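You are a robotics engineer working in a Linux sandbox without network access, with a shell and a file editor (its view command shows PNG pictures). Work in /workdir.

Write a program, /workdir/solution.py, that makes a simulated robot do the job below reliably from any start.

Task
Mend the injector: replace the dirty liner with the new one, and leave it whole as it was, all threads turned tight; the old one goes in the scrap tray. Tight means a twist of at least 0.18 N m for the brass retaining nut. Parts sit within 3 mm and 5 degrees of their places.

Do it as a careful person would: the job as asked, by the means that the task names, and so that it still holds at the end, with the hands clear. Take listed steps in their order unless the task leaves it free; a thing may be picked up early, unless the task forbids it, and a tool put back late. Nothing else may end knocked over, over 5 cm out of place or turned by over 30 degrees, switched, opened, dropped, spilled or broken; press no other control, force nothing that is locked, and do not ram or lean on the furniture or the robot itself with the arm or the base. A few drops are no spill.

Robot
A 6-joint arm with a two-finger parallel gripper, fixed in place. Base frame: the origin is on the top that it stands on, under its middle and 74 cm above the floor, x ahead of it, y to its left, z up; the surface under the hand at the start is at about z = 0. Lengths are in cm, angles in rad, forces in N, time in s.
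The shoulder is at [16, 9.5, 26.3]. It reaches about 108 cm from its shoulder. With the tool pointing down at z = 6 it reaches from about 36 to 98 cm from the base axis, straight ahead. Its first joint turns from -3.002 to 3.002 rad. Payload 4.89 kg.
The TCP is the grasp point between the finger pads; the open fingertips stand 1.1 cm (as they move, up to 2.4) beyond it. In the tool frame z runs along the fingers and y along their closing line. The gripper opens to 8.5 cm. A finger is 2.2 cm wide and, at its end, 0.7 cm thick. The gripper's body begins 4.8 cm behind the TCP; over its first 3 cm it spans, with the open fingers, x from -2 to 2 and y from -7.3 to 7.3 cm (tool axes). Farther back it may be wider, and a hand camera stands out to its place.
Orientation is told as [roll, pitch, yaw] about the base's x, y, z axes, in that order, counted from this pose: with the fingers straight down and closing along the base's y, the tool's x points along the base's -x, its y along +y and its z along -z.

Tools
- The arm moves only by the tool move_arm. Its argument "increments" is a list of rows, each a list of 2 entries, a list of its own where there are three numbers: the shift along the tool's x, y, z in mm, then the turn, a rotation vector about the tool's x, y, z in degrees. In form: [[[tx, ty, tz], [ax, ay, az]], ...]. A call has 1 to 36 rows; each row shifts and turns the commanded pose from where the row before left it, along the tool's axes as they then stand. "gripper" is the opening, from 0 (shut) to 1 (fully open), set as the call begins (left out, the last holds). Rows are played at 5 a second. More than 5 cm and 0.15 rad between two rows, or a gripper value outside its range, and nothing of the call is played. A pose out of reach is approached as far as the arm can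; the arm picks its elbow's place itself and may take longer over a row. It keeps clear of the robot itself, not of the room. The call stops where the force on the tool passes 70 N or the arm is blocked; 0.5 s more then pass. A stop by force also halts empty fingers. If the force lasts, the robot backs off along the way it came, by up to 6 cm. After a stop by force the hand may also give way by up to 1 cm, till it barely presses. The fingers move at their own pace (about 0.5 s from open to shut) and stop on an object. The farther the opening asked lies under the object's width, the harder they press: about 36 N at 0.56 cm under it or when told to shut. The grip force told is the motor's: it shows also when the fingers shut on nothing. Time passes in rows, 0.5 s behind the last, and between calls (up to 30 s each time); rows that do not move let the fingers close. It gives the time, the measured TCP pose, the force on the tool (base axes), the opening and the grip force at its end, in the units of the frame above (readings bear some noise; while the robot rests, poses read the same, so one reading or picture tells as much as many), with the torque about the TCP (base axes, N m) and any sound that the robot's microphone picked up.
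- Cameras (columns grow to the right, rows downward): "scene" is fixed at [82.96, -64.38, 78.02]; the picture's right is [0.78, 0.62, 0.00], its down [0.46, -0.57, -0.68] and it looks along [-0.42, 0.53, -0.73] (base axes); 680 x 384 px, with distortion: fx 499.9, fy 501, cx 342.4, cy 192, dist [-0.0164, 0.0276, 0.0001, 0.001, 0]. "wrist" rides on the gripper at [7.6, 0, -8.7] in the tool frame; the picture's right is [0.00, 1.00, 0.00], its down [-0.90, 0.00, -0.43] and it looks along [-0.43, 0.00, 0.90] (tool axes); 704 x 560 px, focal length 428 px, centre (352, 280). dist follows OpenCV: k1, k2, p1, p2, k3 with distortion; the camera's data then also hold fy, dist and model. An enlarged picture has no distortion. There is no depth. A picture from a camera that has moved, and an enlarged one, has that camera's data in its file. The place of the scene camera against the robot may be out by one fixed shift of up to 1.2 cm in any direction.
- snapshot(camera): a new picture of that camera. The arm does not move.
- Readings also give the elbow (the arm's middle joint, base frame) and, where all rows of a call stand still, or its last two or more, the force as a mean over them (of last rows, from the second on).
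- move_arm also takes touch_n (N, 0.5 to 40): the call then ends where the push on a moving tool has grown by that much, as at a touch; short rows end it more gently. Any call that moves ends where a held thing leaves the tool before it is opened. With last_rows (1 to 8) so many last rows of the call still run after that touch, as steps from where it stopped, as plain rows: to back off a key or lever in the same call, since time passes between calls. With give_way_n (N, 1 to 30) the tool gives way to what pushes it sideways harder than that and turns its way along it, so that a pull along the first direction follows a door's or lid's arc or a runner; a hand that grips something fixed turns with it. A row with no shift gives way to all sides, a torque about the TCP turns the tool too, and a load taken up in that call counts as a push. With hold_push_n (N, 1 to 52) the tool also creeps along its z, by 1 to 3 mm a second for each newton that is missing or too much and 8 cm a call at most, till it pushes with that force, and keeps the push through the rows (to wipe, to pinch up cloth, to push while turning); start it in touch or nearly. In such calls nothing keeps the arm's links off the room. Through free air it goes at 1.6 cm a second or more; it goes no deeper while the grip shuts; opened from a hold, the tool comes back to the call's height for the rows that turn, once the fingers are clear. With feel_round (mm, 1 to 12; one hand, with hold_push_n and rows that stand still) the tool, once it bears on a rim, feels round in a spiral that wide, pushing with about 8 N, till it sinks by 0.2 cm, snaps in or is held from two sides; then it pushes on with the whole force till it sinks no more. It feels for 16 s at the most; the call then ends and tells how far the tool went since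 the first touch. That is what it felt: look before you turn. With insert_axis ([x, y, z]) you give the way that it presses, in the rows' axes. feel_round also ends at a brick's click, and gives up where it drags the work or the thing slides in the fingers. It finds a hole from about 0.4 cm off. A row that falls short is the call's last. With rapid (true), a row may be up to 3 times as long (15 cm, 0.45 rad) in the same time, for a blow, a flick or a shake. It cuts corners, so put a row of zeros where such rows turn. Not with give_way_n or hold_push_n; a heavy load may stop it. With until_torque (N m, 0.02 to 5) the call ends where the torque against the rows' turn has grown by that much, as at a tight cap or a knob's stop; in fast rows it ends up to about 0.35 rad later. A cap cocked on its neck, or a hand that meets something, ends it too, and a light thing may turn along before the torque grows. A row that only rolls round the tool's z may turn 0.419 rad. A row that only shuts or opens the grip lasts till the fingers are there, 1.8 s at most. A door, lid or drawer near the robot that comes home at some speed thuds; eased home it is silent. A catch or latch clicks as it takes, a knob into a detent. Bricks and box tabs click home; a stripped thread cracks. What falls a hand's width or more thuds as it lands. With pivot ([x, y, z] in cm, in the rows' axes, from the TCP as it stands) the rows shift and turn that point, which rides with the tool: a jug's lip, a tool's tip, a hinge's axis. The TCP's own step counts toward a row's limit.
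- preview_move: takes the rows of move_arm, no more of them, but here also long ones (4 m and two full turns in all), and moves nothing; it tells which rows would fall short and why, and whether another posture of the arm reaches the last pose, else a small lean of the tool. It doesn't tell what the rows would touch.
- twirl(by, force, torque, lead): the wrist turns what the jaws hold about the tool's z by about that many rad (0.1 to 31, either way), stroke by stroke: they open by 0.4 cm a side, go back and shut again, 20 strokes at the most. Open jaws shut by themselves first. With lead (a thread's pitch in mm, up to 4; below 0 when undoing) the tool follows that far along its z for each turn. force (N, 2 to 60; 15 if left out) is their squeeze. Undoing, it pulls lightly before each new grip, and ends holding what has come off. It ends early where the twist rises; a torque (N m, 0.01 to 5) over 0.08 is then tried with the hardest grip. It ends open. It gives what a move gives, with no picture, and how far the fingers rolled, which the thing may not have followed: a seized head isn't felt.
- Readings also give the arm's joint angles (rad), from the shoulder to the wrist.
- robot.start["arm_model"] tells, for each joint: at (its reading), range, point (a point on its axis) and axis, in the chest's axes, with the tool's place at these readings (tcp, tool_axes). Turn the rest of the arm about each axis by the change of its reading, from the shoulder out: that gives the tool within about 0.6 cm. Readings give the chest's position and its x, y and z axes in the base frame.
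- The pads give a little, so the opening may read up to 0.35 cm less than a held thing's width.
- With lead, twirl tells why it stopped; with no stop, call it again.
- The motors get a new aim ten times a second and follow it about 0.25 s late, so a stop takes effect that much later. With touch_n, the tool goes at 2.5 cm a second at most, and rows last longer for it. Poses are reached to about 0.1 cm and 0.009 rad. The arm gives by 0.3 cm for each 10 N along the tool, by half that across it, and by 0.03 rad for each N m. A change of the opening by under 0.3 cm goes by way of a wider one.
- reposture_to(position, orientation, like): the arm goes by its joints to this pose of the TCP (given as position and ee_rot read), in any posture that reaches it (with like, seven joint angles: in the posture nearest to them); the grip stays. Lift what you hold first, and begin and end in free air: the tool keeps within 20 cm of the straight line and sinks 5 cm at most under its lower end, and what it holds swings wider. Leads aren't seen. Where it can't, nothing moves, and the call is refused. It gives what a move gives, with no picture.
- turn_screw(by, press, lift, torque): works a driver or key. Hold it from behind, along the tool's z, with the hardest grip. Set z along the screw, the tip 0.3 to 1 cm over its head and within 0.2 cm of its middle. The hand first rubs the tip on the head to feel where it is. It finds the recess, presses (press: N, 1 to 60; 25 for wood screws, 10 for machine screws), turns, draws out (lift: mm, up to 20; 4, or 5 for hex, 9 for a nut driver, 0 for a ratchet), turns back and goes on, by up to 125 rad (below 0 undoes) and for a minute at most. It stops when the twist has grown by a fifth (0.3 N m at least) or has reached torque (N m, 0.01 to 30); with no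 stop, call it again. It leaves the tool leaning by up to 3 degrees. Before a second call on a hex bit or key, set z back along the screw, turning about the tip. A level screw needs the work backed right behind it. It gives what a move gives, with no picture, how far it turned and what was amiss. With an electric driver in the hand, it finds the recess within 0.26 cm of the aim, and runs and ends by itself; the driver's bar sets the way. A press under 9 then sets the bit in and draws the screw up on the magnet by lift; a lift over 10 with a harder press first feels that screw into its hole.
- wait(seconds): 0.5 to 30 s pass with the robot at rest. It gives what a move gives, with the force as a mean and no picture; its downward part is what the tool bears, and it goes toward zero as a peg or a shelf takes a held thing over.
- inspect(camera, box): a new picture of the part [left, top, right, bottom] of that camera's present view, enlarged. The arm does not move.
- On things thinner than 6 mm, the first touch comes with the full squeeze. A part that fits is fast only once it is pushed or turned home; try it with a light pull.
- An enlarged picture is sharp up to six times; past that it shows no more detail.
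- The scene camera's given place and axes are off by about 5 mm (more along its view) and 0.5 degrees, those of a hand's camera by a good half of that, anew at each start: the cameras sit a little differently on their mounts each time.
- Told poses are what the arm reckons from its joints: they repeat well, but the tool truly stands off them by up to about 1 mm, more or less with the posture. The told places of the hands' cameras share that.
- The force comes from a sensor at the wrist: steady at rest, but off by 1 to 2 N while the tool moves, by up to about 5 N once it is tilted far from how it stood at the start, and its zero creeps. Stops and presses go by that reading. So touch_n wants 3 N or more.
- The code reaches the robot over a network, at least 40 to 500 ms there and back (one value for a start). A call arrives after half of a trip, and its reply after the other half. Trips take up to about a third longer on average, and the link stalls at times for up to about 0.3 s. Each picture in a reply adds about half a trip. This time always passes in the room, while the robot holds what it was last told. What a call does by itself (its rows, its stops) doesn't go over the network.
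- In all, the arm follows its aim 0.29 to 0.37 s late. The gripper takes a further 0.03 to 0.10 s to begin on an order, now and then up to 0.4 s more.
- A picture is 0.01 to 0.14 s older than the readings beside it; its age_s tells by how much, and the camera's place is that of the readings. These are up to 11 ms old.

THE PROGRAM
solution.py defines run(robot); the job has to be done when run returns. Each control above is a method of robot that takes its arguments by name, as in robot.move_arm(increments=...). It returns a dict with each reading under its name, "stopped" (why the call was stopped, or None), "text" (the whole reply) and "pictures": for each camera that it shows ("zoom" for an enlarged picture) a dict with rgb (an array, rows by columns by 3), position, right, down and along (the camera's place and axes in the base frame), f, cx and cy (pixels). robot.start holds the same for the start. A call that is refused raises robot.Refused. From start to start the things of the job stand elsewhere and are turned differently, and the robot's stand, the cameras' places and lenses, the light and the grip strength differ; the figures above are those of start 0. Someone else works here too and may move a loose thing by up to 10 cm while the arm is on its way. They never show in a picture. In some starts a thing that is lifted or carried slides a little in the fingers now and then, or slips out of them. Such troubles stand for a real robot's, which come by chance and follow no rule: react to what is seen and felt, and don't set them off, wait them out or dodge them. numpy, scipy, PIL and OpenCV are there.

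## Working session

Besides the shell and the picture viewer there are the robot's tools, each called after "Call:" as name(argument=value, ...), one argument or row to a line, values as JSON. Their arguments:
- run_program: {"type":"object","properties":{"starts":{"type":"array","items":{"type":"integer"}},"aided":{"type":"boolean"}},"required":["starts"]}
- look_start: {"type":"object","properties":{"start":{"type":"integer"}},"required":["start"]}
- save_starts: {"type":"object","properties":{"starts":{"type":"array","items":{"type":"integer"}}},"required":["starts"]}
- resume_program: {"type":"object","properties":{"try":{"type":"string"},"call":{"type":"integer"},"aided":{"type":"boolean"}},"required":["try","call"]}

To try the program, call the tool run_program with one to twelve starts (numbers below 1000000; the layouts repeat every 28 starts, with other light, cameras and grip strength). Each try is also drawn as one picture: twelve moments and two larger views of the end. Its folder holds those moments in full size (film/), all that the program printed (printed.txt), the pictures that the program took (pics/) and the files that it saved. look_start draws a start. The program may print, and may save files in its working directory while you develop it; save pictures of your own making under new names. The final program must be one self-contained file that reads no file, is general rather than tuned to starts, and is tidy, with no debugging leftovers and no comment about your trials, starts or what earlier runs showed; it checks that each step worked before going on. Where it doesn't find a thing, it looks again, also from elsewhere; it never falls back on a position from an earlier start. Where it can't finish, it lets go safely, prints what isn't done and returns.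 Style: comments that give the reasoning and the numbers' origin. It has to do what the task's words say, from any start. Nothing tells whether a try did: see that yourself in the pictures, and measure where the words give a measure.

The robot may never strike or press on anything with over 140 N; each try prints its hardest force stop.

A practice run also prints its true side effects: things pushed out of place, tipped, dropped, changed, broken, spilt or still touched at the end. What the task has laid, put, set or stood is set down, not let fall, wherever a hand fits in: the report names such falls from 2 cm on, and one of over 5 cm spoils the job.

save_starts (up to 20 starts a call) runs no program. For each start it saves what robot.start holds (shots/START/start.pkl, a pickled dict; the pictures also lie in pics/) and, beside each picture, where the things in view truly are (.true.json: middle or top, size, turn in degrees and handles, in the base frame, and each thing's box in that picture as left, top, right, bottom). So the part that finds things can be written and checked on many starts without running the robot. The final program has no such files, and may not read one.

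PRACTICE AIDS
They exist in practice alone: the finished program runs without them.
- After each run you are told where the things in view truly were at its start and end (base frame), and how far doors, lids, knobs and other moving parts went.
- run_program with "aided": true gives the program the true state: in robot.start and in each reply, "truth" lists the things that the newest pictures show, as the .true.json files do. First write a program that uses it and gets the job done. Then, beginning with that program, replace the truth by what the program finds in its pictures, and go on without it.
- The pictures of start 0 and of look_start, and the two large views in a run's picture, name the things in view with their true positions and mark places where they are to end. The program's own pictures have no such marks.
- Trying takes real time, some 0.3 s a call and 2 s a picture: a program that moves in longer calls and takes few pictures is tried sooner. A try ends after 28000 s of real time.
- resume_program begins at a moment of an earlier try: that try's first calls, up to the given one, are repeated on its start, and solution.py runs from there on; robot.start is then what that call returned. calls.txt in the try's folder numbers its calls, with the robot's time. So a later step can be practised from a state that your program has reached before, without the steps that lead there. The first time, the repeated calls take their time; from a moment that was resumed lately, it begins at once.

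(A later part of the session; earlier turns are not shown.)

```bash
        self.fallen = set()     # parts that have slipped since they were last seen
        self.held = None        # the part in the fingers ...
        self.grasp = None       # ... and its pose in the tool frame

    # ---- getting about

    def held_pose(self):
        return self.grasp.carried_by(self.arm.p, self.arm.axes)

    def hang(self, axes):
        """How far the hand, and what it holds, reach below the TCP."""
        depth = -lowest(axes, self.arm.gap).min()
        if self.held:
            ends = [axes @ self.grasp.at(z) for z in (0, self.held.solids[-1][2])]
            depth = max(depth, -min(end[2] for end in ends) + 0.3)
        return depth

    def travel(self, p, axes, opening=None):
        """Up, across above everything on the way, and down."""
        arm = self.arm
        way = path(arm.aim, arm.aim_axes, p, axes, step=4.0, turn=0.4)
        if apart(arm.aim, p) > 0.5 or len(path(p, arm.aim_axes, p, axes, 1.0, 0.05)) > 2:
            level = max(OVER_ALL + max(self.hang(a) for _, a in way), min(arm.aim[2], p[2]))
            obstacles = self.bench.obstacles(p, without=self.bench.things)
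            while level < HIGH and min(clearance(obstacles, at_height(q, level), a, arm.gap)
                                       for q, a in way[1:-1] or way) < 1.0:
                level += 3
            if arm.aim[2] < level - 0.2:
                arm.move(at_height(arm.aim, level))
            arm.move(at_height(p, max(level, p[2])), axes, opening=opening)
            if level <= p[2]:
                return
        arm.move(p, axes, opening=opening)

    def choose(self, options, opening, without=(), least=0.2):
        """Of some (cost, TCP, axes), the one in reach with most room for the least cost."""
        obstacles = self.bench.obstacles(options[0][1], without)
        rated = []
        for cost, p, axes in options:
            room = clearance(obstacles, p, axes, opening)
            if room >= least and abs(wrap(yaw_of(axes) - bearing(p))) < WRIST_TURN - 0.1:
                links = np.clip(link_clearance(obstacles, p, axes), -4, 3)
                swing = abs(wrap(yaw_of(axes) - bearing(p)) + self.arm.wrist)
                rated.append((min(room, 2.5) + 0.3 * links - 0.1 * swing - cost, p, axes))
        for _, p, axes in sorted(rated, key=lambda option: -option[0])[:20]:
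            if self.arm.reaches((at_height(p, max(p[2], 20.0)), axes), (p, axes)):
                return p, axes
        raise Trouble('no clear way for the hand')

    def yaws(self, p, n=12):
        """The present turn of the wrist first, then others all round."""
        return bearing(p) - self.arm.wrist + np.arange(n) * 2 * np.pi / n

    def look_from_above(self, place, aside=0.0, yaw=None):
        """A whole wrist picture of a place from a safe height; it also feeds the map."""
        options = [(0.1 * ahead, at_height(place - ahead * heading(a), HIGH), hand_axes(a))
                   for a in (self.yaws(place) if yaw is None else [yaw]) for ahead in (3, 12)]
        p, axes = self.choose(options, self.arm.gap, least=-1)
        self.travel(p + aside * axes[:, 1], axes)
        view = self.arm.snapshot()
        self.bench.add(view)
        return view

    # ---- finding things

    def survey(self):
        """Finds the injector, calibrates the wrist camera on it and maps the bench."""
        arm = self.arm
        arm.move(at_height(arm.aim, max(arm.aim[2], HIGH)))
        scene = View(self.robot.snapshot(camera='scene')['pictures']['scene'])
        lookouts = [55 * heading(a) for a in sorted(
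            np.arange(-1.8, 2.0, 0.6), key=lambda a: abs(a - np.arctan2(arm.p[1], arm.p[0])))]
        for place in [self.seat, spot_injector(scene)] + lookouts:
            if place is None:
                continue
            axes = hand_axes(bearing(place) + np.pi / 2)
            if apart(arm.aim, place) > 40:      # round the robot's own base, not over it
                arm.move(at_height(50 * unit(at_height(arm.aim + place, 0)), HIGH), axes)
            arm.move(at_height(place, HIGH), axes)
            first = arm.snapshot()
            self.seat = spot_injector(first)
            if self.seat is not None:
                break
        else:
            raise Trouble('the injector is nowhere to be seen')
        self.calibrate()
        self.bench = Bench(self.seat)
        first.remount(arm.mount)
        for view in (scene, first, arm.snapshot()):
            self.bench.add(view)
        self.note_stand()
        for view in (first, arm.snapshot(), scene):
            self.tray = self.tray or spot_tray(view)
        if self.tray:
            self.bench.note(self.tray[0], 10.5, TRAY_RIM)
        self.places[LINER] = self.search(LINER, self.seat, [first, arm.snapshot()])

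    def calibrate(self):
        """Finds the camera's mounting error (some 3 mm) from views of the cap.

        Opposite turns of the wrist show where the tool's axis runs in the picture; the
        other heights and shifts separate the camera's place from its direction.
        """
        arm = self.arm
        sightings = []
        for turn, z, ahead, aside in ((1, 24, 0, 5), (1, 16.5, 0, 0), (0, 16.5, 4, -2),
                                      (-1, 16.5, 0, 0), (-1, 22, -3, -5), (-1, HIGH, 0, 0)):
            axes = hand_axes(bearing(self.seat) + turn * np.pi / 2)
            arm.move(at_height(self.seat, z) + axes @ np.array([ahead, aside, 0]), axes)
            view = arm.zoom(self.seat + HEAD.mark * UP, 4.5)
            cap = self.standing(CAP, view, self.seat)
            if cap is None:
                raise Trouble('lost sight of the green cap')
            self.seat = cap.foot
            sightings.append((view, view.pixel(cap.at(3.7))))

        def misses(values):
            cap, sights = values[6:], []
            for view, pixel in sightings:
                view.remount(values[:6])
                sights.append((view.pixel(cap) - pixel) / view.scale(cap))
            # Weighed by what is to be expected: 0.1 mm a sighting, 3 mm and 0.3 degrees
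            # of mounting error, and 0.7 mm in the cap's height.
            return np.concatenate([np.ravel(sights) / 0.01, values[:3] / 0.3,
                                   values[3:6] / 0.005, [(cap[2] - SEAT - 3.7) / 0.07]])

        best = least_squares(misses, np.append(np.zeros(6), self.seat + 3.7 * UP))
        if np.abs(best.fun).max() > 8:
            raise Trouble('the views of the cap disagree: the stand has moved')
        arm.mount, self.seat = best.x[:6], at_height(best.x[6:], SEAT)

    def note_stand(self, moved=False):
        self.bench.note(self.seat, 10.5, PLATE, moved)
        self.bench.things['stand'] = np.vstack([post(self.seat, 2.1, PLATE, COLLAR),
                                                post(self.seat, 1.2, COLLAR, SEAT)])

    def standing(self, shape, view, foot):
        """The pose of an upright part whose height is known, if this view shows it."""
        if shape.colour:
            mark = foot + shape.mark * UP
            patches = [view.on_level(pixel, mark[2]) for pixel, area in view.blobs(shape.colour)
                       if shape.area[0] < area / view.scale(mark) ** 2 < shape.area[1]]
            if not patches:
                return None
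            foot = at_height(min(patches, key=lambda p: apart(p, foot)), foot[2])
        pose = fit(shape, [view], Pose(foot, UP), shifts(0.25, X, Y))
        return pose if pose.score > shape.sure else None

    def look_closely(self, shape, foot, yaw, opening=None):
        """Looks at an upright part from just above it, past whatever the hand holds."""
        axes = hand_axes(yaw) if np.isscalar(yaw) else yaw
        top = foot[2] + max([z for _, z in shape.rings])
        p = at_height(foot, top + 2.0 + self.hang(axes))
        if self.held:
            p -= 2.5 * unit(at_height(axes @ CAMERA, 0))
        self.travel(p, axes, opening)
        return self.standing(shape, self.arm.zoom(foot + shape.mark * UP, 5.5), foot)

    def locate_stand(self, yaw, opening=None):
        """Measures where the injector is now; the stand is loose and may have been moved."""
        for attempt in range(4):
            pose = self.look_closely(self.top, self.seat, yaw, opening)
            if pose and apart(pose.foot, self.seat) < 0.8:
                self.seat = pose.foot
                return self.note_stand()
            if pose is None:
                view = self.look_from_above(self.seat, aside=(-4, 4)[attempt % 2])
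                found = spot_injector(view)
                self.seat = spot_stand(view, self.seat) if found is None else found
            else:
                self.seat = pose.foot
            self.note_stand(moved=True)
        raise Trouble('the injector is not where it seems to be')

    def search(self, shape, near, views=None):
        """Finds a part wherever it is, by its colour in two pictures and then by its edges."""
        tried = []
        for attempt, offset in enumerate((0 * X, 0 * X, 16 * X, 16 * Y, -16 * X, -16 * Y, 0 * X)):
            if attempt or not views:
                yaw = bearing(near + offset) + (1.2, -1.2, 0)[attempt % 3]
                try:
                    views = [self.look_from_above(near + offset, aside, yaw) for aside in (-5, 5)]
                except Slipped:
                    raise
                except Trouble:
                    continue
            for place in sorted(candidates(shape, *views), key=lambda p: apart(p, near))[:4]:
                if sum(norm(place - other) < 1.5 for other in tried) < 2 and apart(place, near) < 40:
                    tried.append(place)
                    pose = self.examine(shape, place)
                    if pose:
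                        return pose
        raise Trouble(f'the {shape.name} is nowhere to be seen')

    def examine(self, shape, place):
        """The full pose of a part at a place, from enlarged pictures of two sides."""
        views = []
        for _ in range(2):
            options = [(0.15 * z, at_height(place - 3 * heading(a), z), hand_axes(a))
                       for a in self.yaws(place, 8) for z in (max(17.0, place[2] + 8), 24.0, HIGH)
                       if not views or 1.2 < abs(wrap(a - yaw_of(self.arm.axes))) < 2.4]
            self.travel(*self.choose(options, self.arm.gap, least=1.5))
            views.append(self.arm.zoom(place, 17.0 if shape.width < 1 else 8.0))
        places = candidates(shape, *views)
        if not places:
            return None
        pose = any_pose(shape, views, min(places, key=lambda p: norm(p - place)))
        return pose if pose.score > shape.sure else None

    def locate(self, shape):
        """Where a loose part is now.  One that stood is first looked for where it stood."""
        pose = self.places[shape]
        for _ in range(3):
            if shape not in self.fallen:
                options = [(0, pose.at(shape.hold), hand_axes(a)) for a in self.yaws(pose.foot)]
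                _, axes = self.choose(options, shape.width + 1.6, without=[shape.name], least=0)
                seen = self.look_closely(SPARE if shape is LINER else shape, pose.foot, axes,
                                         shape.width + 1.6)
                if seen:
                    return self.remember(shape, seen)
            pose = self.remember(shape, self.search(shape, pose.foot))
            if pose.axis[2] < 0.97 or apart(pose.foot, self.seat) < 1.0:
                return pose
            self.fallen.discard(shape)
        return pose

    def remember(self, shape, pose):
        self.places[shape] = pose
        radius, length = shape.solids[0][0], max(top for _, _, top in shape.solids)
        frame = Rotation.align_vectors([pose.axis], [UP])[0].as_matrix()
        self.bench.things[shape.name] = pose.foot + post(0 * X, radius, 0, length) @ frame.T
        return pose

    # ---- handling

    def take(self, shape, pose, p, axes):
        """Comes down to a grip from a little above it and shuts the fingers."""
        arm = self.arm
        if apart(arm.aim, p) > 1.5 or np.trace(arm.aim_axes.T @ axes) < 2.99:
            self.travel(p + 4 * UP, axes, shape.width + 1.6)
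        arm.move(p + 1.5 * UP, axes, opening=shape.width + 1.6)
        if arm.move(p, step=0.5, touch=6):
            arm.shift(3 * UP)
            raise Trouble(f'the fingers met something beside the {shape.name}')
        arm.settle(0 * X, p)
        arm.grip(shape.width, shape.name)
        self.hold(shape, pose)
        arm.ease()

    def hold(self, shape, pose):
        self.held, self.grasp = shape, pose.seen_from(self.arm.p, self.arm.axes)
        # The flat pads have centred the part and squared it to themselves.
        self.grasp.foot[1] = self.grasp.axis[1] = 0
        self.bench.things.pop(shape.name, None)
        self.fallen.discard(shape)

    def release(self):
        shape, pose = self.held, self.held_pose()
        self.held = None
        self.arm.open(shape.width + 1.6)
        return shape, pose

    def check_grasp(self):
        """Measures how the part sits between the pads, where it may have slid or turned."""
        arm, shape, pose = self.arm, self.held, self.held_pose()
        x, y, z = arm.axes.T
        length = max(top for _, _, top in shape.solids)
        view = arm.zoom(pose.at(0.6 * length), 5.0 + 0.2 * length)
        pivot = arm.p + 1.6 * z
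        for size in (1, 3):
            freedom = (shifts(0.15 * size, UP) + shifts(0.06 * size, np.cross(y, UP))
                       + shifts(0.015, y) + turns(0.02 * size, y))
            seen = fit(shape, [view], pose, freedom, pivot)
            if size == 1 or seen.score > best.score + 0.02:
                best = seen
        if best.score > 0.7 * shape.sure:
            self.grasp = best.seen_from(arm.p, arm.axes)

    def upright_axes(self, yaw):
        """Tool axes of this yaw that hold the part upright."""
        return hand_axes(yaw, np.arctan2(self.grasp.axis[0], -self.grasp.axis[2]))

    def free_spot(self, view, room=5.0):
        """Bare places, nearest to the injector first, with room for the open hand."""
        bench = self.bench
        rooms = bench.room(view.sample(view.bare(), bench.cells) > 0.5)[::3, ::3]
        cells = bench.cells[::3, ::3]
        spots = [(0.2 * apart(cell, self.seat), cell) for cell in cells[rooms > room]
                 if apart(cell, self.seat) > 11 and 42 < norm(cell) < 85]
        return sorted(spots, key=lambda spot: spot[0])

    def park(self):
        """Stands the held part on the bare top beside the stand."""
        arm, shape = self.arm, self.held
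        spot = self.parking.pop(0)
        options = [(0, spot - axes @ self.grasp.foot, axes)
                   for axes in map(self.upright_axes, self.yaws(spot))]
        p, axes = self.choose(options, shape.width + 1.6)
        self.travel(p + 4 * UP, axes)
        self.check_grasp()
        axes = self.upright_axes(yaw_of(axes))
        arm.move(spot + 1.0 * UP - axes @ self.grasp.foot, axes)
        if not arm.shift(-2.0 * UP, step=0.2, touch=4):
            raise Trouble(f'the {shape.name} met no work top')
        shape, pose = self.release()
        self.remember(shape, Pose(at_height(pose.foot, 0), UP))

    def plan_parking(self):
        view = self.look_from_above(self.seat)
        bench = self.bench
        rooms = bench.room(bench.height == 0)[::3, ::3]
        cells = bench.cells[::3, ::3]
        spots = sorted((cell for cell in cells[rooms > 6]
                        if apart(cell, self.seat) > 11 and 42 < norm(cell) < 85),
                       key=lambda cell: apart(cell, self.seat))
        self.parking = []
        for spot in spots:
            if all(apart(spot, other) > 8 for other in self.parking):
                self.parking.append(spot)

    def fit_on(self, entry, home):
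        """Lowers the held part along the injector's axis from one height of its foot to another."""
        arm, shape = self.arm, self.held
        options = [(0, at_height(self.seat, home) - axes @ self.grasp.foot, axes)
                   for axes in map(self.upright_axes, self.yaws(self.seat))]
        _, axes = self.choose(options, shape.width + 1.6, without=['stand'])
        # If a try ends on a rim, the next ones go round the aim, a chamfer's width off.
        for offset in np.vstack([np.zeros((2, 3)), ring(0.12, 0, 5), ring(0.24, 0, 7)]):
            self.locate_stand(axes)
            self.check_grasp()
            axes = self.upright_axes(yaw_of(axes))
            target = at_height(self.seat + offset, entry + 0.6)
            arm.move(target - axes @ self.grasp.foot, axes)
            arm.settle(self.grasp.foot, target)
            for push in (4, 5, 7):
                height = self.held_pose().foot[2]
                arm.shift((home - 0.5 - height) * UP, step=0.3, touch=push)
                height = self.held_pose().foot[2]
                if height < home + 0.2:
                    return
                arm.ease()
            arm.shift((entry + 1.0 - height) * UP, step=0.8)
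        raise Trouble(f'the {shape.name} does not go on')

    # ---- the steps

    def undo_nut(self):
        """Unscrews the nut in strokes of the wrist, and lifts it off over the head."""
        arm = self.arm
        yaw = bearing(self.seat) - WRIST_TURN + 0.15
        self.locate_stand(yaw, NUT.width + 1.6)
        view = arm.zoom(self.seat, 6.0)
        nut = fit(NUT_ON, [view], Pose(at_height(self.seat, NUT_TIGHT), UP),
                  shifts(0.04, X, Y) + shifts(0.3, UP))
        nut = Pose(at_height(nut.foot, np.clip(nut.foot[2], NUT_TIGHT, NUT_FREE)), UP)
        self.take(NUT, nut, nut.at(NUT.hold), hand_axes(yaw))
        for _ in range(6):
            # A pull of about 3 N frees the nut as soon as the thread ends.
            stroke = WRIST_TURN + arm.wrist
            arm.shift(0.1 * UP)
            arm.roll(-stroke, -PITCH * stroke / (2 * np.pi), step=0.3)
            height = self.held_pose().foot[2]
            if height > NUT_FREE - 0.1 and not arm.shift(0.8 * UP, step=0.15, touch=6):
                break
            self.release()
            arm.move(at_height(self.seat, height - 0.1 + NUT.hold))
            arm.roll(WRIST_TURN - arm.wrist)
            arm.grip(NUT.width, NUT.name)
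            self.hold(NUT, Pose(at_height(self.seat, height - 0.1), UP))
            arm.ease()
        else:
            raise Trouble('the nut does not come off')
        self.pull_off(SEAT + 4.0)

    def pull_off(self, clear):
        """Draws the held part straight up till its foot is over a height."""
        for _ in range(4):
            if not self.arm.shift((clear + 0.5 - self.held_pose().foot[2]) * UP, step=0.5, touch=7):
                return
            self.arm.ease()
        raise Trouble(f'the {self.held.name} sticks')

    def remove_nut(self):
        if NUT not in self.fallen:
            self.plan_parking()
            self.undo_nut()
            self.park()
        else:
            self.locate(NUT)

    def remove_head(self):
        if HEAD not in self.fallen:
            yaw = self.yaws(self.seat)[0]
            yaw = bearing(self.seat) + np.clip(-self.arm.wrist, -2, 2)
            self.top = HEAD
            self.locate_stand(yaw, HEAD.width + 1.6)
            head = Pose(self.seat, UP)
            self.take(HEAD, head, head.at(HEAD.hold), hand_axes(yaw))
            self.top = LINED
            self.pull_off(LINER_HOME + 7.85)
            self.park()
        else:
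            self.locate(HEAD)

    def scrap_liner(self):
        arm = self.arm
        if OLD_LINER in self.fallen:
            self.places[OLD_LINER] = self.search(OLD_LINER, self.places[OLD_LINER].foot)
            return
        self.find_tray()
        # Gripped with the hand leaning back, it can be laid down nearly flat.
        lean = -0.35
        options = [(0, self.seat + 0.5 * UP - axes @ np.array([0.4, 0, fingertips(0.63)]), axes)
                   for axes in (hand_axes(a, lean) for a in self.yaws(self.seat))]
        _, axes = self.choose(options, 2.2, without=['stand'])
        self.locate_stand(yaw_of(axes), 2.2)
        p = self.seat + 0.5 * UP - axes @ np.array([0.4, 0, fingertips(0.63)])
        arm.move(p + 4 * UP, axes)
        self.take(OLD_LINER, Pose(at_height(self.seat, LINER_HOME), UP), p, axes)
        self.top = BORE
        self.pull_off(SEAT)
        self.lay_in_tray()

    def find_tray(self):
        near = self.tray[0] if self.tray else self.seat
        for attempt in range(7):
            place = near + (15 * heading(attempt * 1.26) if attempt > 1 else 0)
            try:
                found = spot_tray(self.look_from_above(place, aside=4.0 * (attempt == 1)))
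            except Slipped:
                raise
            except Trouble:
                continue
            if found:
                self.bench.note(found[0], 9.0, TRAY_RIM, moved=apart(found[0], near) > 1.5)
                self.tray = found
                return
        raise Trouble('the scrap tray is nowhere to be seen')

    def lay_in_tray(self):
        arm, grasp = self.arm, self.grasp
        middle, tray_yaw = self.tray
        options = []
        for yaw in tray_yaw + np.arange(12) * np.pi / 6:
            for lean in (0.95, 0.85, 0.75):
                axes = hand_axes(yaw, lean)
                centre, foot = axes @ grasp.at(3.9), axes @ grasp.foot
                z = TRAY_FLOOR + max(0.33 - foot[2], 0.1 - lowest(axes, 0.63)[0])
                options.append((3 * (0.95 - lean) + abs(np.sin(yaw - tray_yaw)),
                                at_height(middle - centre, z), axes))
        self.bench.things['tray'] = tray_rim(*self.tray)
        saved = self.bench.height.copy()
        self.bench.height[np.linalg.norm(self.bench.cells - at_height(middle, 0), axis=2) < 9] = 0
        p, axes = self.choose(options, 2.2)
        self.bench.height = saved
        self.travel(p + 1.5 * UP, axes)
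        if not arm.shift(-2.5 * UP, step=0.2, touch=3):
            raise Trouble('the liner met no tray')
        self.release()
        arm.shift(-4 * axes[:, 2] + 2 * UP)

    def insert_liner(self):
        pose = self.locate(LINER)
        if pose.axis[2] < 0.97:
            raise Trouble('liner lies')
        self.take(LINER, pose, pose.at(LINER.hold), self.arm.aim_axes)
        self.pull_off(4.4)
        self.fit_on(SEAT, LINER_HOME)
        self.release()
        self.top = LINED
        self.locate_stand(self.arm.aim_axes)

    def refit_head(self):
        pose = self.locate(HEAD)
        if pose.axis[2] < 0.97:
            raise Trouble('head lies')
        self.take(HEAD, pose, pose.at(HEAD.hold), self.arm.aim_axes)
        self.fit_on(LINER_HOME + 7.85, SEAT)
        self.release()
        self.top = HEAD
        self.locate_stand(self.arm.aim_axes)

    def refit_nut(self):
        pose = self.locate(NUT)
        if pose.axis[2] < 0.97:
            raise Trouble('nut lies')
        self.take(NUT, pose, pose.at(NUT.hold), self.arm.aim_axes)
        self.fit_on(SEAT + 4.0, NUT_FREE)
        self.top = CAP

    def tighten(self):
        """Screws the nut down in strokes, then draws it up in small steps to the twist."""
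        arm = self.arm
        height = NUT_FREE
        for _ in range(10):
            stroke = WRIST_TURN - arm.wrist
            if stroke > 1.0:
                before = arm.wrist
                arm.shift(-0.05 * UP)
                # Fast rows overshoot a stop, so the last turn goes slowly.
                step = 0.3 if height - PITCH * stroke / (2 * np.pi) > NUT_TIGHT + 0.1 else 0.12
                if arm.roll(stroke, PITCH * stroke / (2 * np.pi), step, until_torque=0.12):
                    while arm.twist < TIGHTEN and arm.wrist < WRIST_TURN + 0.1:
                        arm.roll(0.05)
                height -= PITCH * (arm.wrist - before) / (2 * np.pi)
                if arm.twist >= TIGHTEN:
                    break
            self.release()
            arm.move(at_height(self.seat, height + NUT.hold), hand_axes(yaw_of(arm.aim_axes)))
            arm.roll(-WRIST_TURN - arm.wrist)
            arm.grip(NUT.width, NUT.name)
            self.hold(NUT, Pose(at_height(self.seat, height), UP))
            arm.ease()
        else:
            raise Trouble('the nut does not get tight')
        print(f'tight at {arm.twist} N m, foot {height:.2f}')
        self.release()
        self.locate_stand(arm.aim_axes)

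    def work(self):
        steps = [('finding the injector and the new liner', self.survey),
                 ('taking the nut off', self.remove_nut),
                 ('taking the head off', self.remove_head),
                 ('scrapping the dirty liner', self.scrap_liner),
                 ('putting the new liner in', self.insert_liner),
                 ('putting the head back', self.refit_head),
                 ('putting the nut back', self.refit_nut),
                 ('tightening the nut', self.tighten)]
        for number, (name, step) in enumerate(steps):
            for _ in range(3):
                try:
                    step()
                    break
                except Trouble as trouble:
                    print(f'{name}: {trouble}')
                    if isinstance(trouble, Slipped):
                        self.places[self.held] = self.held_pose()
                        self.fallen.add(self.held)
                        self.held = None
                    elif self.held:
                        return
            else:
                print('Not done:', ', '.join(name for name, _ in steps[number:]))
                return
        self.arm.move(at_height(self.arm.aim, 25.0))
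        print('The injector is mended.')


def tray_rim(middle, yaw):
    along, across = heading(yaw), heading(yaw + np.pi / 2)
    return np.array([at_height(middle, z) + 6.8 * a * along + 4.8 * b * across
                     for z in (1.4, TRAY_RIM) for s in np.linspace(-1, 1, 25)
                     for a, b in ((s, 1), (s, -1), (1, s), (-1, s))])


def candidates(shape, view_a, view_b):
    """Places where patches of a part's colour and size in two views are the same thing."""
    places = []
    patches_b = view_b.blobs(shape.colour)[:25]
    for pixel_a, area_a in view_a.blobs(shape.colour)[:25]:
        for pixel_b, area_b in patches_b:
            place, miss = crossing(view_a, pixel_a, view_b, pixel_b)
            sizes = area_a / view_a.scale(place) ** 2, area_b / view_b.scale(place) ** 2
            if (miss < 0.7 and -0.7 < place[2] < 14
                    and all(shape.area[0] < size < shape.area[1] for size in sizes)):
                places.append(place)
    return places


def any_pose(shape, views, mark):
    """The best fit among standing, upside down and lying in any direction."""
    axes = [UP, -UP] + [heading(a) for a in np.arange(16) * np.pi / 8]
    fits = []
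    for axis in axes:
        model = SPARE if shape is LINER and axis[2] > 0.9 else shape
        side = unit(np.cross(axis, UP if axis[2] == 0 else X))
        freedom = shifts(0.15, X, Y, UP) + turns(0.1, side, np.cross(axis, side))
        fits.append(fit(model, views, Pose(mark - shape.mark * axis, axis), freedom, seeds=1))
    return max(fits, key=lambda pose: pose.score)


def run(robot):
    Job(robot).work()
E
cat > dev.py <<'E'

# ---------------- dev hooks
import functools, traceback, sys
np.set_printoptions(precision=2, suppress=True, linewidth=200)
_log=open('log.txt','w'); _truth={}; _n=[0]; _t=[0]
def L(*a): print(*a,file=_log,flush=True)
_print=print
def print(*a,**k):
    _print(*a,**k)
    if 'file' not in k: _print('>>>',*a,file=_log,flush=True)
class Spy:
    def __init__(s,r): s.r=r; s.start=r.start; s.Refused=r.Refused
    def __getattr__(s,name):
        def call(**k):
            r=getattr(s.r,name)(**k); _n[0]+=1; _t[0]=r.get('time_s',_t[0])
            for t in r.get('truth') or []: _truth[t['name']]=t
            if name=='move_arm':
                rows=np.array(k['increments']); o={a:(round(b,3)) for a,b in k.items() if a!='increments'}
                ex=[l for l in r['text'].split('\n') if l.split(':')[0] not in ('time_s','position','ee_rot','contact_force','mean force','wrist_torque','finger_gap','grasp_force','joint angles','elbow','chest position','chest axes',"joints allow a turn about the tool's z of")]
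                L(f"  #{_n[0]} t{r['time_s']} n{len(rows)} d{rows[:,0].sum(0).round(1)} r{rows[:,1].sum(0).round(0)} {o} p{r['position']} rot{r['ee_rot']} F{r.get('mean force',r['contact_force'])} Tz{r['wrist_torque'][2]} gap{r['finger_gap']} gf{r['grasp_force']} j6 {r['joint angles'][-1]}",[e[:110] for e in ex] or '')
            elif name=='preview_move':
                if 'would fall short' in r['text']: L(f'  #{_n[0]} preview',r['text'][:120])
            else: L(f'  #{_n[0]} {name}')
            return r
        return call
def _fmt(x):
    if isinstance(x,Pose): return f'Pose({x.foot},{x.axis},{x.score:.2f})'
    if isinstance(x,Shape): return x.name
    if isinstance(x,np.ndarray): return str(x) if x.size<7 else 'M'
    if isinstance(x,(tuple,list)): return '('+','.join(map(_fmt,x))+')' if len(x)<5 else f'[{len(x)}]'
    if isinstance(x,float): return f'{x:.2f}'
    return type(x).__name__ if isinstance(x,(View,Job)) else str(x)
def _wrap(f,name,after=None):
    @functools.wraps(f)
    def g(*a,**k):
        r=f(*a,**k)
        L(f'{name} -> {_fmt(r)}',after(*a) if after else ''); return r
    return g
def _tr(*names): return ' '.join(f"TRUE {n} {_truth[n]['centre']} tilt {_truth[n].get('tilt')} yaw {_truth[n].get('yaw')}" for n in _truth if any(m in n for m in names) and 'centre' in _truth[n])
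_key=lambda sh:{'brass nut':'nut','septum head':'septum head','injector':'stand'}.get(sh.name,sh.name)
fit=_wrap(fit,'    fit',lambda sh,*a:sh.name+' '+_tr(_key(sh))) if False else fit
_fit=fit
def fit(shape,views,guess,freedom,pivot=None,seeds=4):
    r=_fit(shape,views,guess,freedom,pivot,seeds)
    if seeds>1: L('    fit',shape.name,_fmt(r),'guess',guess.foot,_tr(_key(shape)))
    return r
any_pose=_wrap(any_pose,'any_pose',lambda sh,*a:_tr(_key(sh)))
spot_tray=_wrap(spot_tray,'spot_tray',lambda *a:_tr('tray')); spot_stand=_wrap(spot_stand,'spot_stand'); spot_injector=_wrap(spot_injector,'spot_injector'); candidates=_wrap(candidates,'candidates')
Job.calibrate=_wrap(Job.calibrate,'calibrate',lambda j:f'mount {np.array2string(j.arm.mount,precision=4)} seat {j.seat}')
Job.check_grasp=_wrap(Job.check_grasp,'check_grasp',lambda j:f'{j.held.name} {np.array2string(j.grasp.foot,precision=3)} {np.array2string(j.grasp.axis,precision=3)}')
Job.hold=_wrap(Job.hold,'hold',lambda j,*a:f'{j.held.name} {np.array2string(j.grasp.foot,precision=3)} {np.array2string(j.grasp.axis,precision=3)}')
_ls=least_squares
def least_squares(*a,**k):
    r=_ls(*a,**k); L('   residuals',r.fun.round(1)); return r
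for _m in ('survey','remove_nut','remove_head','scrap_liner','insert_liner','refit_head','refit_nut','tighten'):
    if hasattr(Job,_m): setattr(Job,_m,_wrap(getattr(Job,_m),'=== '+_m))
_run=run
def run(robot):
    try: _run(Spy(robot))
    except Exception: L(traceback.format_exc()); raise
E
cat > build.sh <<'E'
cd /workdir; cat src/[0-9]*.py > solution.py; [ "$1" = final ] || cat dev.py $@ >> solution.py; python3 -c "import ast;ast.parse(open('solution.py').read())"; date
E
sh build.sh
```

```text
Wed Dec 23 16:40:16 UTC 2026
```

Call:
run_program(
  starts=[0,4],
  aided=true,
)

```text
start 0: the program ran to its end; ended at 217 s after 181 calls; force stops 0; side effects: none; picture: runs/011_start0/film.png
truly, at the start (base frame, cm): new liner middle [67.0, -19.4, 4.9], turned 0.0 degrees; septum head middle [49.0, -19.0, 10.6], turned 0.0 degrees; green septum cap middle [49.0, -19.0, 12.3], turned 0.0 degrees; brass retaining nut middle [49.0, -19.0, 9.1], turned 0.0 degrees; inj scrap top [32.1, -19.4, 0.4], turned 10.0 degrees; injector stand middle [49.0, -19.0, 4.4], turned 0.0 degrees; scrap tray middle [32.1, -19.4, 1.2], turned 10.0 degrees; liner board middle [67.0, -20.0, 2.2], turned 0.0 degrees; injector leaflet middle [68.6, 2.7, 13.3], turned -16.0 degrees; teal t-shirt middle [30.9, 10.8, 5.4], its own corners (two of the hem, then the upper outer ends) [[22.7, 13.8, 0.6], [26.1, 12.0, 0.5], [23.2, 6.0, 3.0], [23.5, 6.1, 0.5]], the middle of its top edge [33.4, 11.2, 9.6], 11% lying open; white laundry tub middle [32.0, 11.0, 3.8], turned 0.0 degrees
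truly, at the end (base frame, cm): new liner middle [67.0, -19.4, 4.9], turned 0.0 degrees; septum head middle [49.6, -30.6, 1.8], turned -9.0 degrees; green septum cap middle [49.6, -30.6, 3.5], turned -9.0 degrees; brass retaining nut middle [49.5, -8.0, 0.8], turned 148.0 degrees; dirty liner middle [32.2, -19.6, 0.8], turned -79.0 degrees; inj scrap top [32.0, -19.4, 0.4], turned 10.0 degrees; injector leaflet middle [69.4, 4.7, 13.3], turned -20.0 degrees; injector stand middle [49.0, -19.0, 4.4], turned -1.0 degrees; teal t-shirt middle [30.9, 10.8, 5.4], its own corners (two of the hem, then the upper outer ends) [[22.7, 13.8, 0.6], [26.1, 12.0, 0.5], [23.2, 6.0, 3.0], [23.5, 6.1, 0.5]], the middle of its top edge [33.4, 11.2, 9.6], 11% lying open; white laundry tub middle [32.0, 11.0, 3.8], turned 0.0 degrees; liner board middle [67.0, -20.0, 2.2], turned 0.0 degrees; scrap tray middle [32.0, -19.4, 1.2], turned 10.0 degrees
putting the new liner in: the fingers met something beside the new liner
putting the new liner in: liner lies
putting the new liner in: the fingers met something beside the new liner
Not done: putting the new liner in, putting the head back, putting the nut back, tightening the nut

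start 4: the program ran to its end; ended at 176 s after 136 calls; force stops 0; side effects: inj liner is still touched; picture: runs/011_start4/film.png
truly, at the start (base frame, cm): new liner middle [32.4, -20.7, 4.9], turned -160.0 degrees; septum head middle [51.0, -21.0, 10.6], turned -180.0 degrees; green septum cap middle [51.0, -21.0, 12.3], turned -180.0 degrees; brass retaining nut middle [51.0, -21.0, 9.1], turned -180.0 degrees; inj scrap top [73.5, -24.4, 0.4], turned 165.0 degrees; injector leaflet middle [27.4, -47.8, 13.3], turned 180.0 degrees; liner board middle [32.2, -20.2, 2.2], turned -160.0 degrees; injector stand middle [51.0, -21.0, 4.4], turned 180.0 degrees
truly, at the end (base frame, cm): new liner middle [32.4, -20.7, 4.9], turned -160.0 degrees; septum head middle [51.4, -32.5, 1.8], turned 23.0 degrees; green septum cap middle [51.4, -32.5, 3.5], turned 23.0 degrees; brass retaining nut middle [51.5, -9.9, 0.8], turned -63.0 degrees; dirty liner middle [73.4, -24.2, 0.8], turned 107.0 degrees; inj scrap top [73.6, -24.4, 0.4], turned 165.0 degrees; liner board middle [32.2, -20.2, 2.2], turned -160.0 degrees; injector stand middle [50.9, -21.0, 4.4], turned -178.0 degrees; injector leaflet middle [27.4, -47.8, 13.3], turned 180.0 degrees; scrap tray middle [73.6, -24.4, 1.2], turned 165.0 degrees
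putting the new liner in: the fingers shut to 1.01 cm, not on the new liner
putting the new liner in: the fingers shut to 1.01 cm, not on the new liner
putting the new liner in: the fingers shut to 1.01 cm, not on the new liner
Not done: putting the new liner in, putting the head back, putting the nut back, tightening the nut
```

```bash
cd /workdir; ls runs runs/011*; grep -v '^  #' runs/011*/log.txt | cut -c1-190 | head -70
```

```text
runs:
003_start0
004_start0
005_start0
006_start0
007_start0
008_start0
009_start0
010_start0
011_start0
011_start4

runs/011_start0:
calls.txt
film
film.png
log.txt
pics
printed.txt
solution.py

runs/011_start4:
calls.txt
film
film.png
log.txt
pics
printed.txt
solution.py
runs/011_start0/log.txt:spot_injector -> [ 48.12 -19.02   8.8 ] 
runs/011_start0/log.txt:spot_injector -> [ 48.99 -18.85   8.8 ] 
runs/011_start0/log.txt:    fit septum head Pose([ 48.87 -18.84   8.8 ],[0. 0. 1.],0.66) guess [ 48.86 -18.85   8.8 ] TRUE septum head [49.0, -19.0, 10.6] tilt 0 yaw 0.0
runs/011_start0/log.txt:    fit septum head Pose([ 48.88 -18.89   8.8 ],[0. 0. 1.],0.67) guess [ 48.86 -18.91   8.8 ] TRUE septum head [49.0, -19.0, 10.6] tilt 0 yaw 0.0
runs/011_start0/log.txt:    fit septum head Pose([ 49.03 -18.75   8.8 ],[0. 0. 1.],0.71) guess [ 49.01 -18.74   8.8 ] TRUE septum head [49.0, -19.0, 10.6] tilt 0 yaw 0.0
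runs/011_start0/log.txt:    fit septum head Pose([ 49.25 -19.05   8.8 ],[0. 0. 1.],0.66) guess [ 49.27 -19.02   8.8 ] TRUE septum head [49.0, -19.0, 10.6] tilt 0 yaw 0.0
runs/011_start0/log.txt:    fit septum head Pose([ 49.15 -19.04   8.8 ],[0. 0. 1.],0.66) guess [ 49.17 -19.02   8.8 ] TRUE septum head [49.0, -19.0, 10.6] tilt 0 yaw 0.0
runs/011_start0/log.txt:    fit septum head Pose([ 49.27 -19.01   8.8 ],[0. 0. 1.],0.64) guess [ 49.28 -19.     8.8 ] TRUE septum head [49.0, -19.0, 10.6] tilt 0 yaw 0.0
runs/011_start0/log.txt:   residuals [ 0.5 -1.1 -1.   0.9  0.6 -0.2 -0.  -0.1  0.2 -0.4 -0.4  0.9 -0.6 -0.4 -1.  -1.6  0.1  0.5 -0.1]
runs/011_start0/log.txt:calibrate -> None mount [-0.1947 -0.1091 -0.2866 -0.0082  0.0004  0.0023] seat [ 49.07 -18.97   8.8 ]
runs/011_start0/log.txt:spot_tray -> ([ 32.64 -19.27   0.4 ],0.17) TRUE scrap tray [32.1, -19.4, 1.2] tilt 0 yaw 10.0
runs/011_start0/log.txt:candidates -> () 
runs/011_start0/log.txt:candidates -> () 
runs/011_start0/log.txt:candidates -> () 
runs/011_start0/log.txt:candidates -> ([52.12 -0.02  4.68]) 
runs/011_start0/log.txt:candidates -> ([52.2   0.13  5.09]) 
runs/011_start0/log.txt:any_pose -> Pose([50.54  1.04 11.77],[ 0.24 -0.14 -0.96],0.39) TRUE new liner [67.0, -19.4, 4.9] tilt 0 yaw 0.0
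runs/011_start0/log.txt:=== survey -> None 
runs/011_start0/log.txt:    fit septum head Pose([ 49.06 -19.     8.8 ],[0. 0. 1.],0.59) guess [ 49.07 -19.     8.8 ] TRUE septum head [49.0, -19.0, 10.6] tilt 0 yaw 0.0
runs/011_start0/log.txt:    fit brass nut Pose([ 49.16 -19.01   8.48],[0. 0. 1.],0.58) guess [ 49.06 -19.     8.3 ] TRUE brass retaining nut [49.0, -19.0, 9.1] tilt 0 yaw 0.0
runs/011_start0/log.txt:hold -> None brass nut [-0.003  0.     2.454] [ 0.  0. -1.]
runs/011_start0/log.txt:hold -> None brass nut [0.013 0.    2.524] [-0.005  0.    -1.   ]
runs/011_start0/log.txt:hold -> None brass nut [-0.096  0.     2.474] [ 0.002  0.    -1.   ]
runs/011_start0/log.txt:hold -> None brass nut [-0.021  0.     2.435] [-0.002  0.    -1.   ]
runs/011_start0/log.txt:    fit brass nut Pose([49.54 -8.02  4.16],[-0.   -0.02  1.  ],0.71) guess [49.52 -7.97  3.92] TRUE brass retaining nut [49.5, -8.0, 4.8] tilt 0 yaw 148.0
runs/011_start0/log.txt:    fit brass nut Pose([49.54 -8.02  4.16],[-0.   -0.02  1.  ],0.72) guess [49.52 -7.97  3.92] TRUE brass retaining nut [49.5, -8.0, 4.8] tilt 0 yaw 148.0
runs/011_start0/log.txt:check_grasp -> None brass nut [ 0.02  -0.034  2.193] [ 0.016 -0.    -1.   ]
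runs/011_start0/log.txt:=== remove_nut -> None 
runs/011_start0/log.txt:    fit septum head Pose([ 49.1  -19.03   8.8 ],[0. 0. 1.],0.52) guess [ 49.09 -19.04   8.8 ] TRUE septum head [49.1, -19.0, 10.6] tilt 0 yaw 0.0
runs/011_start0/log.txt:hold -> None septum head [0.027 0.    3.3  ] [ 0.  0. -1.]
runs/011_start0/log.txt:    fit septum head Pose([ 49.66 -30.53   4.12],[-0.01 -0.02  1.  ],0.48) guess [ 49.61 -30.52   3.98] TRUE septum head [49.6, -30.5, 5.8] tilt 0 yaw -9.0
runs/011_start0/log.txt:    fit septum head Pose([ 49.65 -30.54   4.14],[-0.01 -0.02  1.  ],0.48) guess [ 49.61 -30.52   3.98] TRUE septum head [49.6, -30.5, 5.8] tilt 0 yaw -9.0
runs/011_start0/log.txt:check_grasp -> None septum head [ 0.011 -0.041  3.161] [ 0.023  0.    -1.   ]
runs/011_start0/log.txt:=== remove_head -> None 
runs/011_start0/log.txt:spot_tray -> ([ 32.15 -19.34   0.4 ],0.17) TRUE scrap tray [32.1, -19.4, 1.2] tilt 0 yaw 10.0
runs/011_start0/log.txt:    fit injector Pose([ 49.1  -18.97   8.8 ],[0. 0. 1.],0.58) guess [ 49.1  -19.03   8.8 ] TRUE injector stand [49.0, -19.0, 4.4] tilt 0 yaw -1.0
runs/011_start0/log.txt:hold -> None dirty liner [2.731 0.    8.679] [-0.341  0.    -0.94 ]
runs/011_start0/log.txt:=== scrap_liner -> None 
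runs/011_start0/log.txt:candidates -> ([52.17  0.03  4.46]) 
runs/011_start0/log.txt:candidates -> ([52.19  0.11  5.  ]) 
runs/011_start0/log.txt:any_pose -> Pose([53.51 -0.5  -1.94],[-0.2   0.09  0.98],0.36) TRUE new liner [67.0, -19.4, 4.9] tilt 0 yaw 0.0
runs/011_start0/log.txt:    fit new liner Pose([51.94  0.71 -1.94],[0. 0. 1.],0.33) guess [52.09  0.17 -1.94] TRUE new liner [67.0, -19.4, 4.9] tilt 0 yaw 0.0
runs/011_start0/log.txt:>>> putting the new liner in: the fingers met something beside the new liner
runs/011_start0/log.txt:    fit new liner Pose([52.8   2.13 -1.94],[0. 0. 1.],0.27) guess [52.43  2.28 -1.94] TRUE new liner [67.0, -19.4, 4.9] tilt 0 yaw 0.0
runs/011_start0/log.txt:candidates -> ([52.56  2.24  4.3 ]) 
runs/011_start0/log.txt:candidates -> ([52.51  2.24  5.18]) 
runs/011_start0/log.txt:any_pose -> Pose([53.94  1.34 -1.85],[-0.21  0.13  0.97],0.37) TRUE new liner [67.0, -19.4, 4.9] tilt 0 yaw 0.0
runs/011_start0/log.txt:>>> putting the new liner in: liner lies
runs/011_start0/log.txt:    fit new liner Pose([52.26  2.29 -1.85],[0. 0. 1.],0.33) guess [52.41  2.33 -1.85] TRUE new liner [67.0, -19.4, 4.9] tilt 0 yaw 0.0
runs/011_start0/log.txt:>>> putting the new liner in: the fingers met something beside the new liner
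runs/011_start0/log.txt:>>> Not done: putting the new liner in, putting the head back, putting the nut back, tightening the nut
runs/011_start4/log.txt:spot_injector -> [ 50.6  -21.69   8.8 ] 
runs/011_start4/log.txt:spot_injector -> [ 50.57 -21.03   8.8 ] 
runs/011_start4/log.txt:    fit septum head Pose([ 50.52 -20.99   8.8 ],[0. 0. 1.],0.66) guess [ 50.5  -21.01   8.8 ] TRUE septum head [51.0, -21.0, 10.6] tilt 0 yaw -180.0
runs/011_start4/log.txt:    fit septum head Pose([ 50.54 -21.08   8.8 ],[0. 0. 1.],0.67) guess [ 50.53 -21.1    8.8 ] TRUE septum head [51.0, -21.0, 10.6] tilt 0 yaw -180.0
runs/011_start4/log.txt:    fit septum head Pose([ 50.8  -20.61   8.8 ],[0. 0. 1.],0.67) guess [ 50.79 -20.6    8.8 ] TRUE septum head [51.0, -21.0, 10.6] tilt 0 yaw -180.0
runs/011_start4/log.txt:    fit septum head Pose([ 51.3 -20.9   8.8],[0. 0. 1.],0.67) guess [ 51.31 -20.89   8.8 ] TRUE septum head [51.0, -21.0, 10.6] tilt 0 yaw -180.0
runs/011_start4/log.txt:    fit septum head Pose([ 51.2  -20.95   8.8 ],[0. 0. 1.],0.63) guess [ 51.21 -20.94   8.8 ] TRUE septum head [51.0, -21.0, 10.6] tilt 0 yaw -180.0
runs/011_start4/log.txt:    fit septum head Pose([ 51.3  -21.03   8.8 ],[0. 0. 1.],0.61) guess [ 51.31 -21.02   8.8 ] TRUE septum head [51.0, -21.0, 10.6] tilt 0 yaw -180.0
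runs/011_start4/log.txt:   residuals [ 0.8  0.9 -0.4  0.3 -1.5 -1.1  0.1  0.7  2.2 -1.  -1.1  0.3 -0.6  0.9 -0.4  0.2 -0.8 -0.3 -0.2]
runs/011_start4/log.txt:calibrate -> None mount [-0.1749  0.2622 -0.1266  0.0009 -0.0038 -0.0014] seat [ 50.93 -21.     8.8 ]
runs/011_start4/log.txt:spot_tray -> ([ 72.94 -24.43   0.4 ],2.88) TRUE scrap tray [73.5, -24.4, 1.2] tilt 0 yaw 165.0
runs/011_start4/log.txt:candidates -> ([ 32.44 -20.8    7.61]) 
runs/011_start4/log.txt:candidates -> ([ 32.29 -20.72   7.1 ]) 
runs/011_start4/log.txt:any_pose -> Pose([ 32.28 -20.75   0.34],[ 0. -0.  1.],0.51) TRUE new liner [32.4, -20.7, 4.9] tilt 0 yaw -160.0
runs/011_start4/log.txt:=== survey -> None 
runs/011_start4/log.txt:    fit septum head Pose([ 50.94 -21.04   8.8 ],[0. 0. 1.],0.50) guess [ 50.96 -21.04   8.8 ] TRUE septum head [51.0, -21.0, 10.6] tilt 0 yaw -180.0
runs/011_start4/log.txt:    fit brass nut Pose([ 51.02 -21.04   8.46],[0. 0. 1.],0.54) guess [ 50.94 -21.04   8.3 ] TRUE brass retaining nut [51.0, -21.0, 9.1] tilt 0 yaw -180.0
runs/011_start4/log.txt:hold -> None brass nut [0.018 0.    2.683] [-0.002  0.    -1.   ]
runs/011_start4/log.txt:hold -> None brass nut [0.026 0.    2.642] [-0.002  0.    -1.   ]
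```

```bash
cd /workdir
ls runs/011_start0/pics/*.png | head -24 | xargs -n1 basename | tr '\n' ' '; echo; ls runs/011_start4/pics/*.png | head -16 | xargs -n1 basename | tr '\n' ' '; echo; grep -n 'hold ->' -A3 runs/011_start0/log.txt | head -24 | cut -c1-175
```

```text
000_scene.png 000_wrist.png 002_scene.png 004_wrist.png 006_zoom.png 009_zoom.png 011_zoom.png 014_zoom.png 016_zoom.png 018_zoom.png 019_wrist.png 020_wrist.png 021_wrist.png 025_wrist.png 028_wrist.png 031_wrist.png 035_wrist.png 038_wrist.png 041_wrist.png 045_zoom.png 048_zoom.png 052_wrist.png 055_zoom.png 056_zoom.png 
000_scene.png 000_wrist.png 002_scene.png 004_wrist.png 006_zoom.png 009_zoom.png 011_zoom.png 014_zoom.png 016_zoom.png 018_zoom.png 019_wrist.png 020_wrist.png 021_wrist.png 025_zoom.png 029_zoom.png 033_wrist.png 
64:hold -> None brass nut [-0.003  0.     2.454] [ 0.  0. -1.]
65-  #53 t49.2 n1 d[ 0.  0. -1.] r[0. 0. 0.] {} p[49.15, -19.05, 10.93] rot[0.002, 0.0, 2.934] F[0.1, 0.1, 0.5] Tz-0.02 gap3.53 gf34.9 j6 2.646 
66-  #54 t53.7 n19 d[ 0.   0.  -1.7] r[   0.    0. -312.] {} p[49.14, -19.1, 11.12] rot[0.0, 0.002, 2.096] F[-1.3, -2.1, -3.0] Tz0.03 gap3.46 gf34.4 j6 -2.801 
67-  #55 t54.8 n1 d[0. 0. 0.] r[0. 0. 0.] {'gripper': 0.606} p[49.17, -19.1, 11.23] rot[0.0, 0.002, 2.098] F[-0.28, -0.82, -0.4] Tz0.01 gap5.12 gf0.0 j6 -2.801 
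--
71:hold -> None brass nut [0.013 0.    2.524] [-0.005  0.    -1.   ]
72-  #59 t62.2 n1 d[ 0.  0. -1.] r[0. 0. 0.] {} p[49.06, -18.99, 11.09] rot[0.0, -0.005, 2.773] F[-1.9, 1.5, 1.4] Tz-0.01 gap3.56 gf36.1 j6 2.806 
73-  #60 t66.7 n19 d[ 0.   0.  -1.8] r[   0.    0. -321.] {} p[49.06, -18.99, 11.25] rot[-0.002, -0.002, 2.106] F[-2.2, 1.9, -2.3] Tz-0.02 gap3.56 gf35.4 j6 -2.812 
74-  #61 t67.8 n1 d[0. 0. 0.] r[0. 0. 0.] {'gripper': 0.606} p[49.13, -19.07, 11.37] rot[-0.002, -0.002, 2.1] F[-0.32, 0.37, -0.44] Tz0.01 gap5.21 gf0.1 j6 -2.805 
--
78:hold -> None brass nut [-0.096  0.     2.474] [ 0.002  0.    -1.   ]
79-  #65 t75.2 n1 d[ 0.  0. -1.] r[0. 0. 0.] {} p[49.15, -18.99, 11.08] rot[0.002, 0.002, 2.784] F[3.6, 1.9, 0.0] Tz0.02 gap3.6 gf35.4 j6 2.798 
80-  #66 t80.6 n19 d[ 0.   0.  -1.8] r[   0.    0. -321.] {} p[49.11, -19.05, 11.27] rot[0.0, 0.004, 2.091] F[1.2, -0.7, -3.3] Tz0.03 gap3.6 gf34.9 j6 -2.794 
81-  #67 t82.6 n1 d[0. 0. 0.] r[0. 0. 0.] {'gripper': 0.606} p[49.06, -19.03, 11.36] rot[0.0, 0.002, 2.091] F[0.29, -0.26, -0.7] Tz0.01 gap5.21 gf0.1 j6 -2.794 
--
85:hold -> None brass nut [-0.021  0.     2.435] [-0.002  0.    -1.   ]
86-  #71 t90.7 n1 d[ 0.  0. -1.] r[0. 0. 0.] {} p[49.08, -19.01, 11.13] rot[0.0, -0.002, 2.786] F[1.0, -1.2, -3.2] Tz0.05 gap3.46 gf35.3 j6 2.794 
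87-  #72 t95.2 n19 d[ 0.   0.  -1.8] r[   0.    0. -321.] {} p[49.12, -19.04, 11.53] rot[-0.002, 0.002, 2.094] F[0.4, -0.1, -0.3] Tz0.0 gap3.46 gf35.2 j6 -2.8 
88-  #73 t97.9 n6 d[ 0.  0. -8.] r[0. 0. 0.] {'touch_n': 6} p[49.08, -19.03, 12.28] rot[0.0, 0.002, 2.094] F[0.0, -0.8, -0.9] Tz-0.01 gap3.46 gf35.3 j6 -2.798 
--
112:hold -> None septum head [0.027 0.    3.3  ] [ 0.  0. -1.]
113-  #93 t121.6 n5 d[  0.    0.  -21.5] r[0. 0. 0.] {'touch_n': 7} p[49.15, -19.02, 14.25] rot[0.002, 0.0, 1.044] F[0.1, -0.1, -0.3] Tz-0.01 gap1.82 gf36.1 j6 -1.747 
114-  #95 t122.6 n1 d[  0.    0.  -33.5] r[0. 0. 0.] {} p[49.13, -19.0, 17.59] rot[0.0, 0.0, 1.044] F[0.3, -0.3, -0.7] Tz0.0 gap1.82 gf36.0 j6 -1.747 
115-  #96 t123.9 n3 d[ 93.4 -67.4   0. ] r[0. 0. 9.] {} p[49.66, -30.59, 17.61] rot[0.003, 0.002, 0.89] F[0.4, 0.2, -0.1] Tz0.0 gap1.82 gf35.8 j6 -1.754 
```

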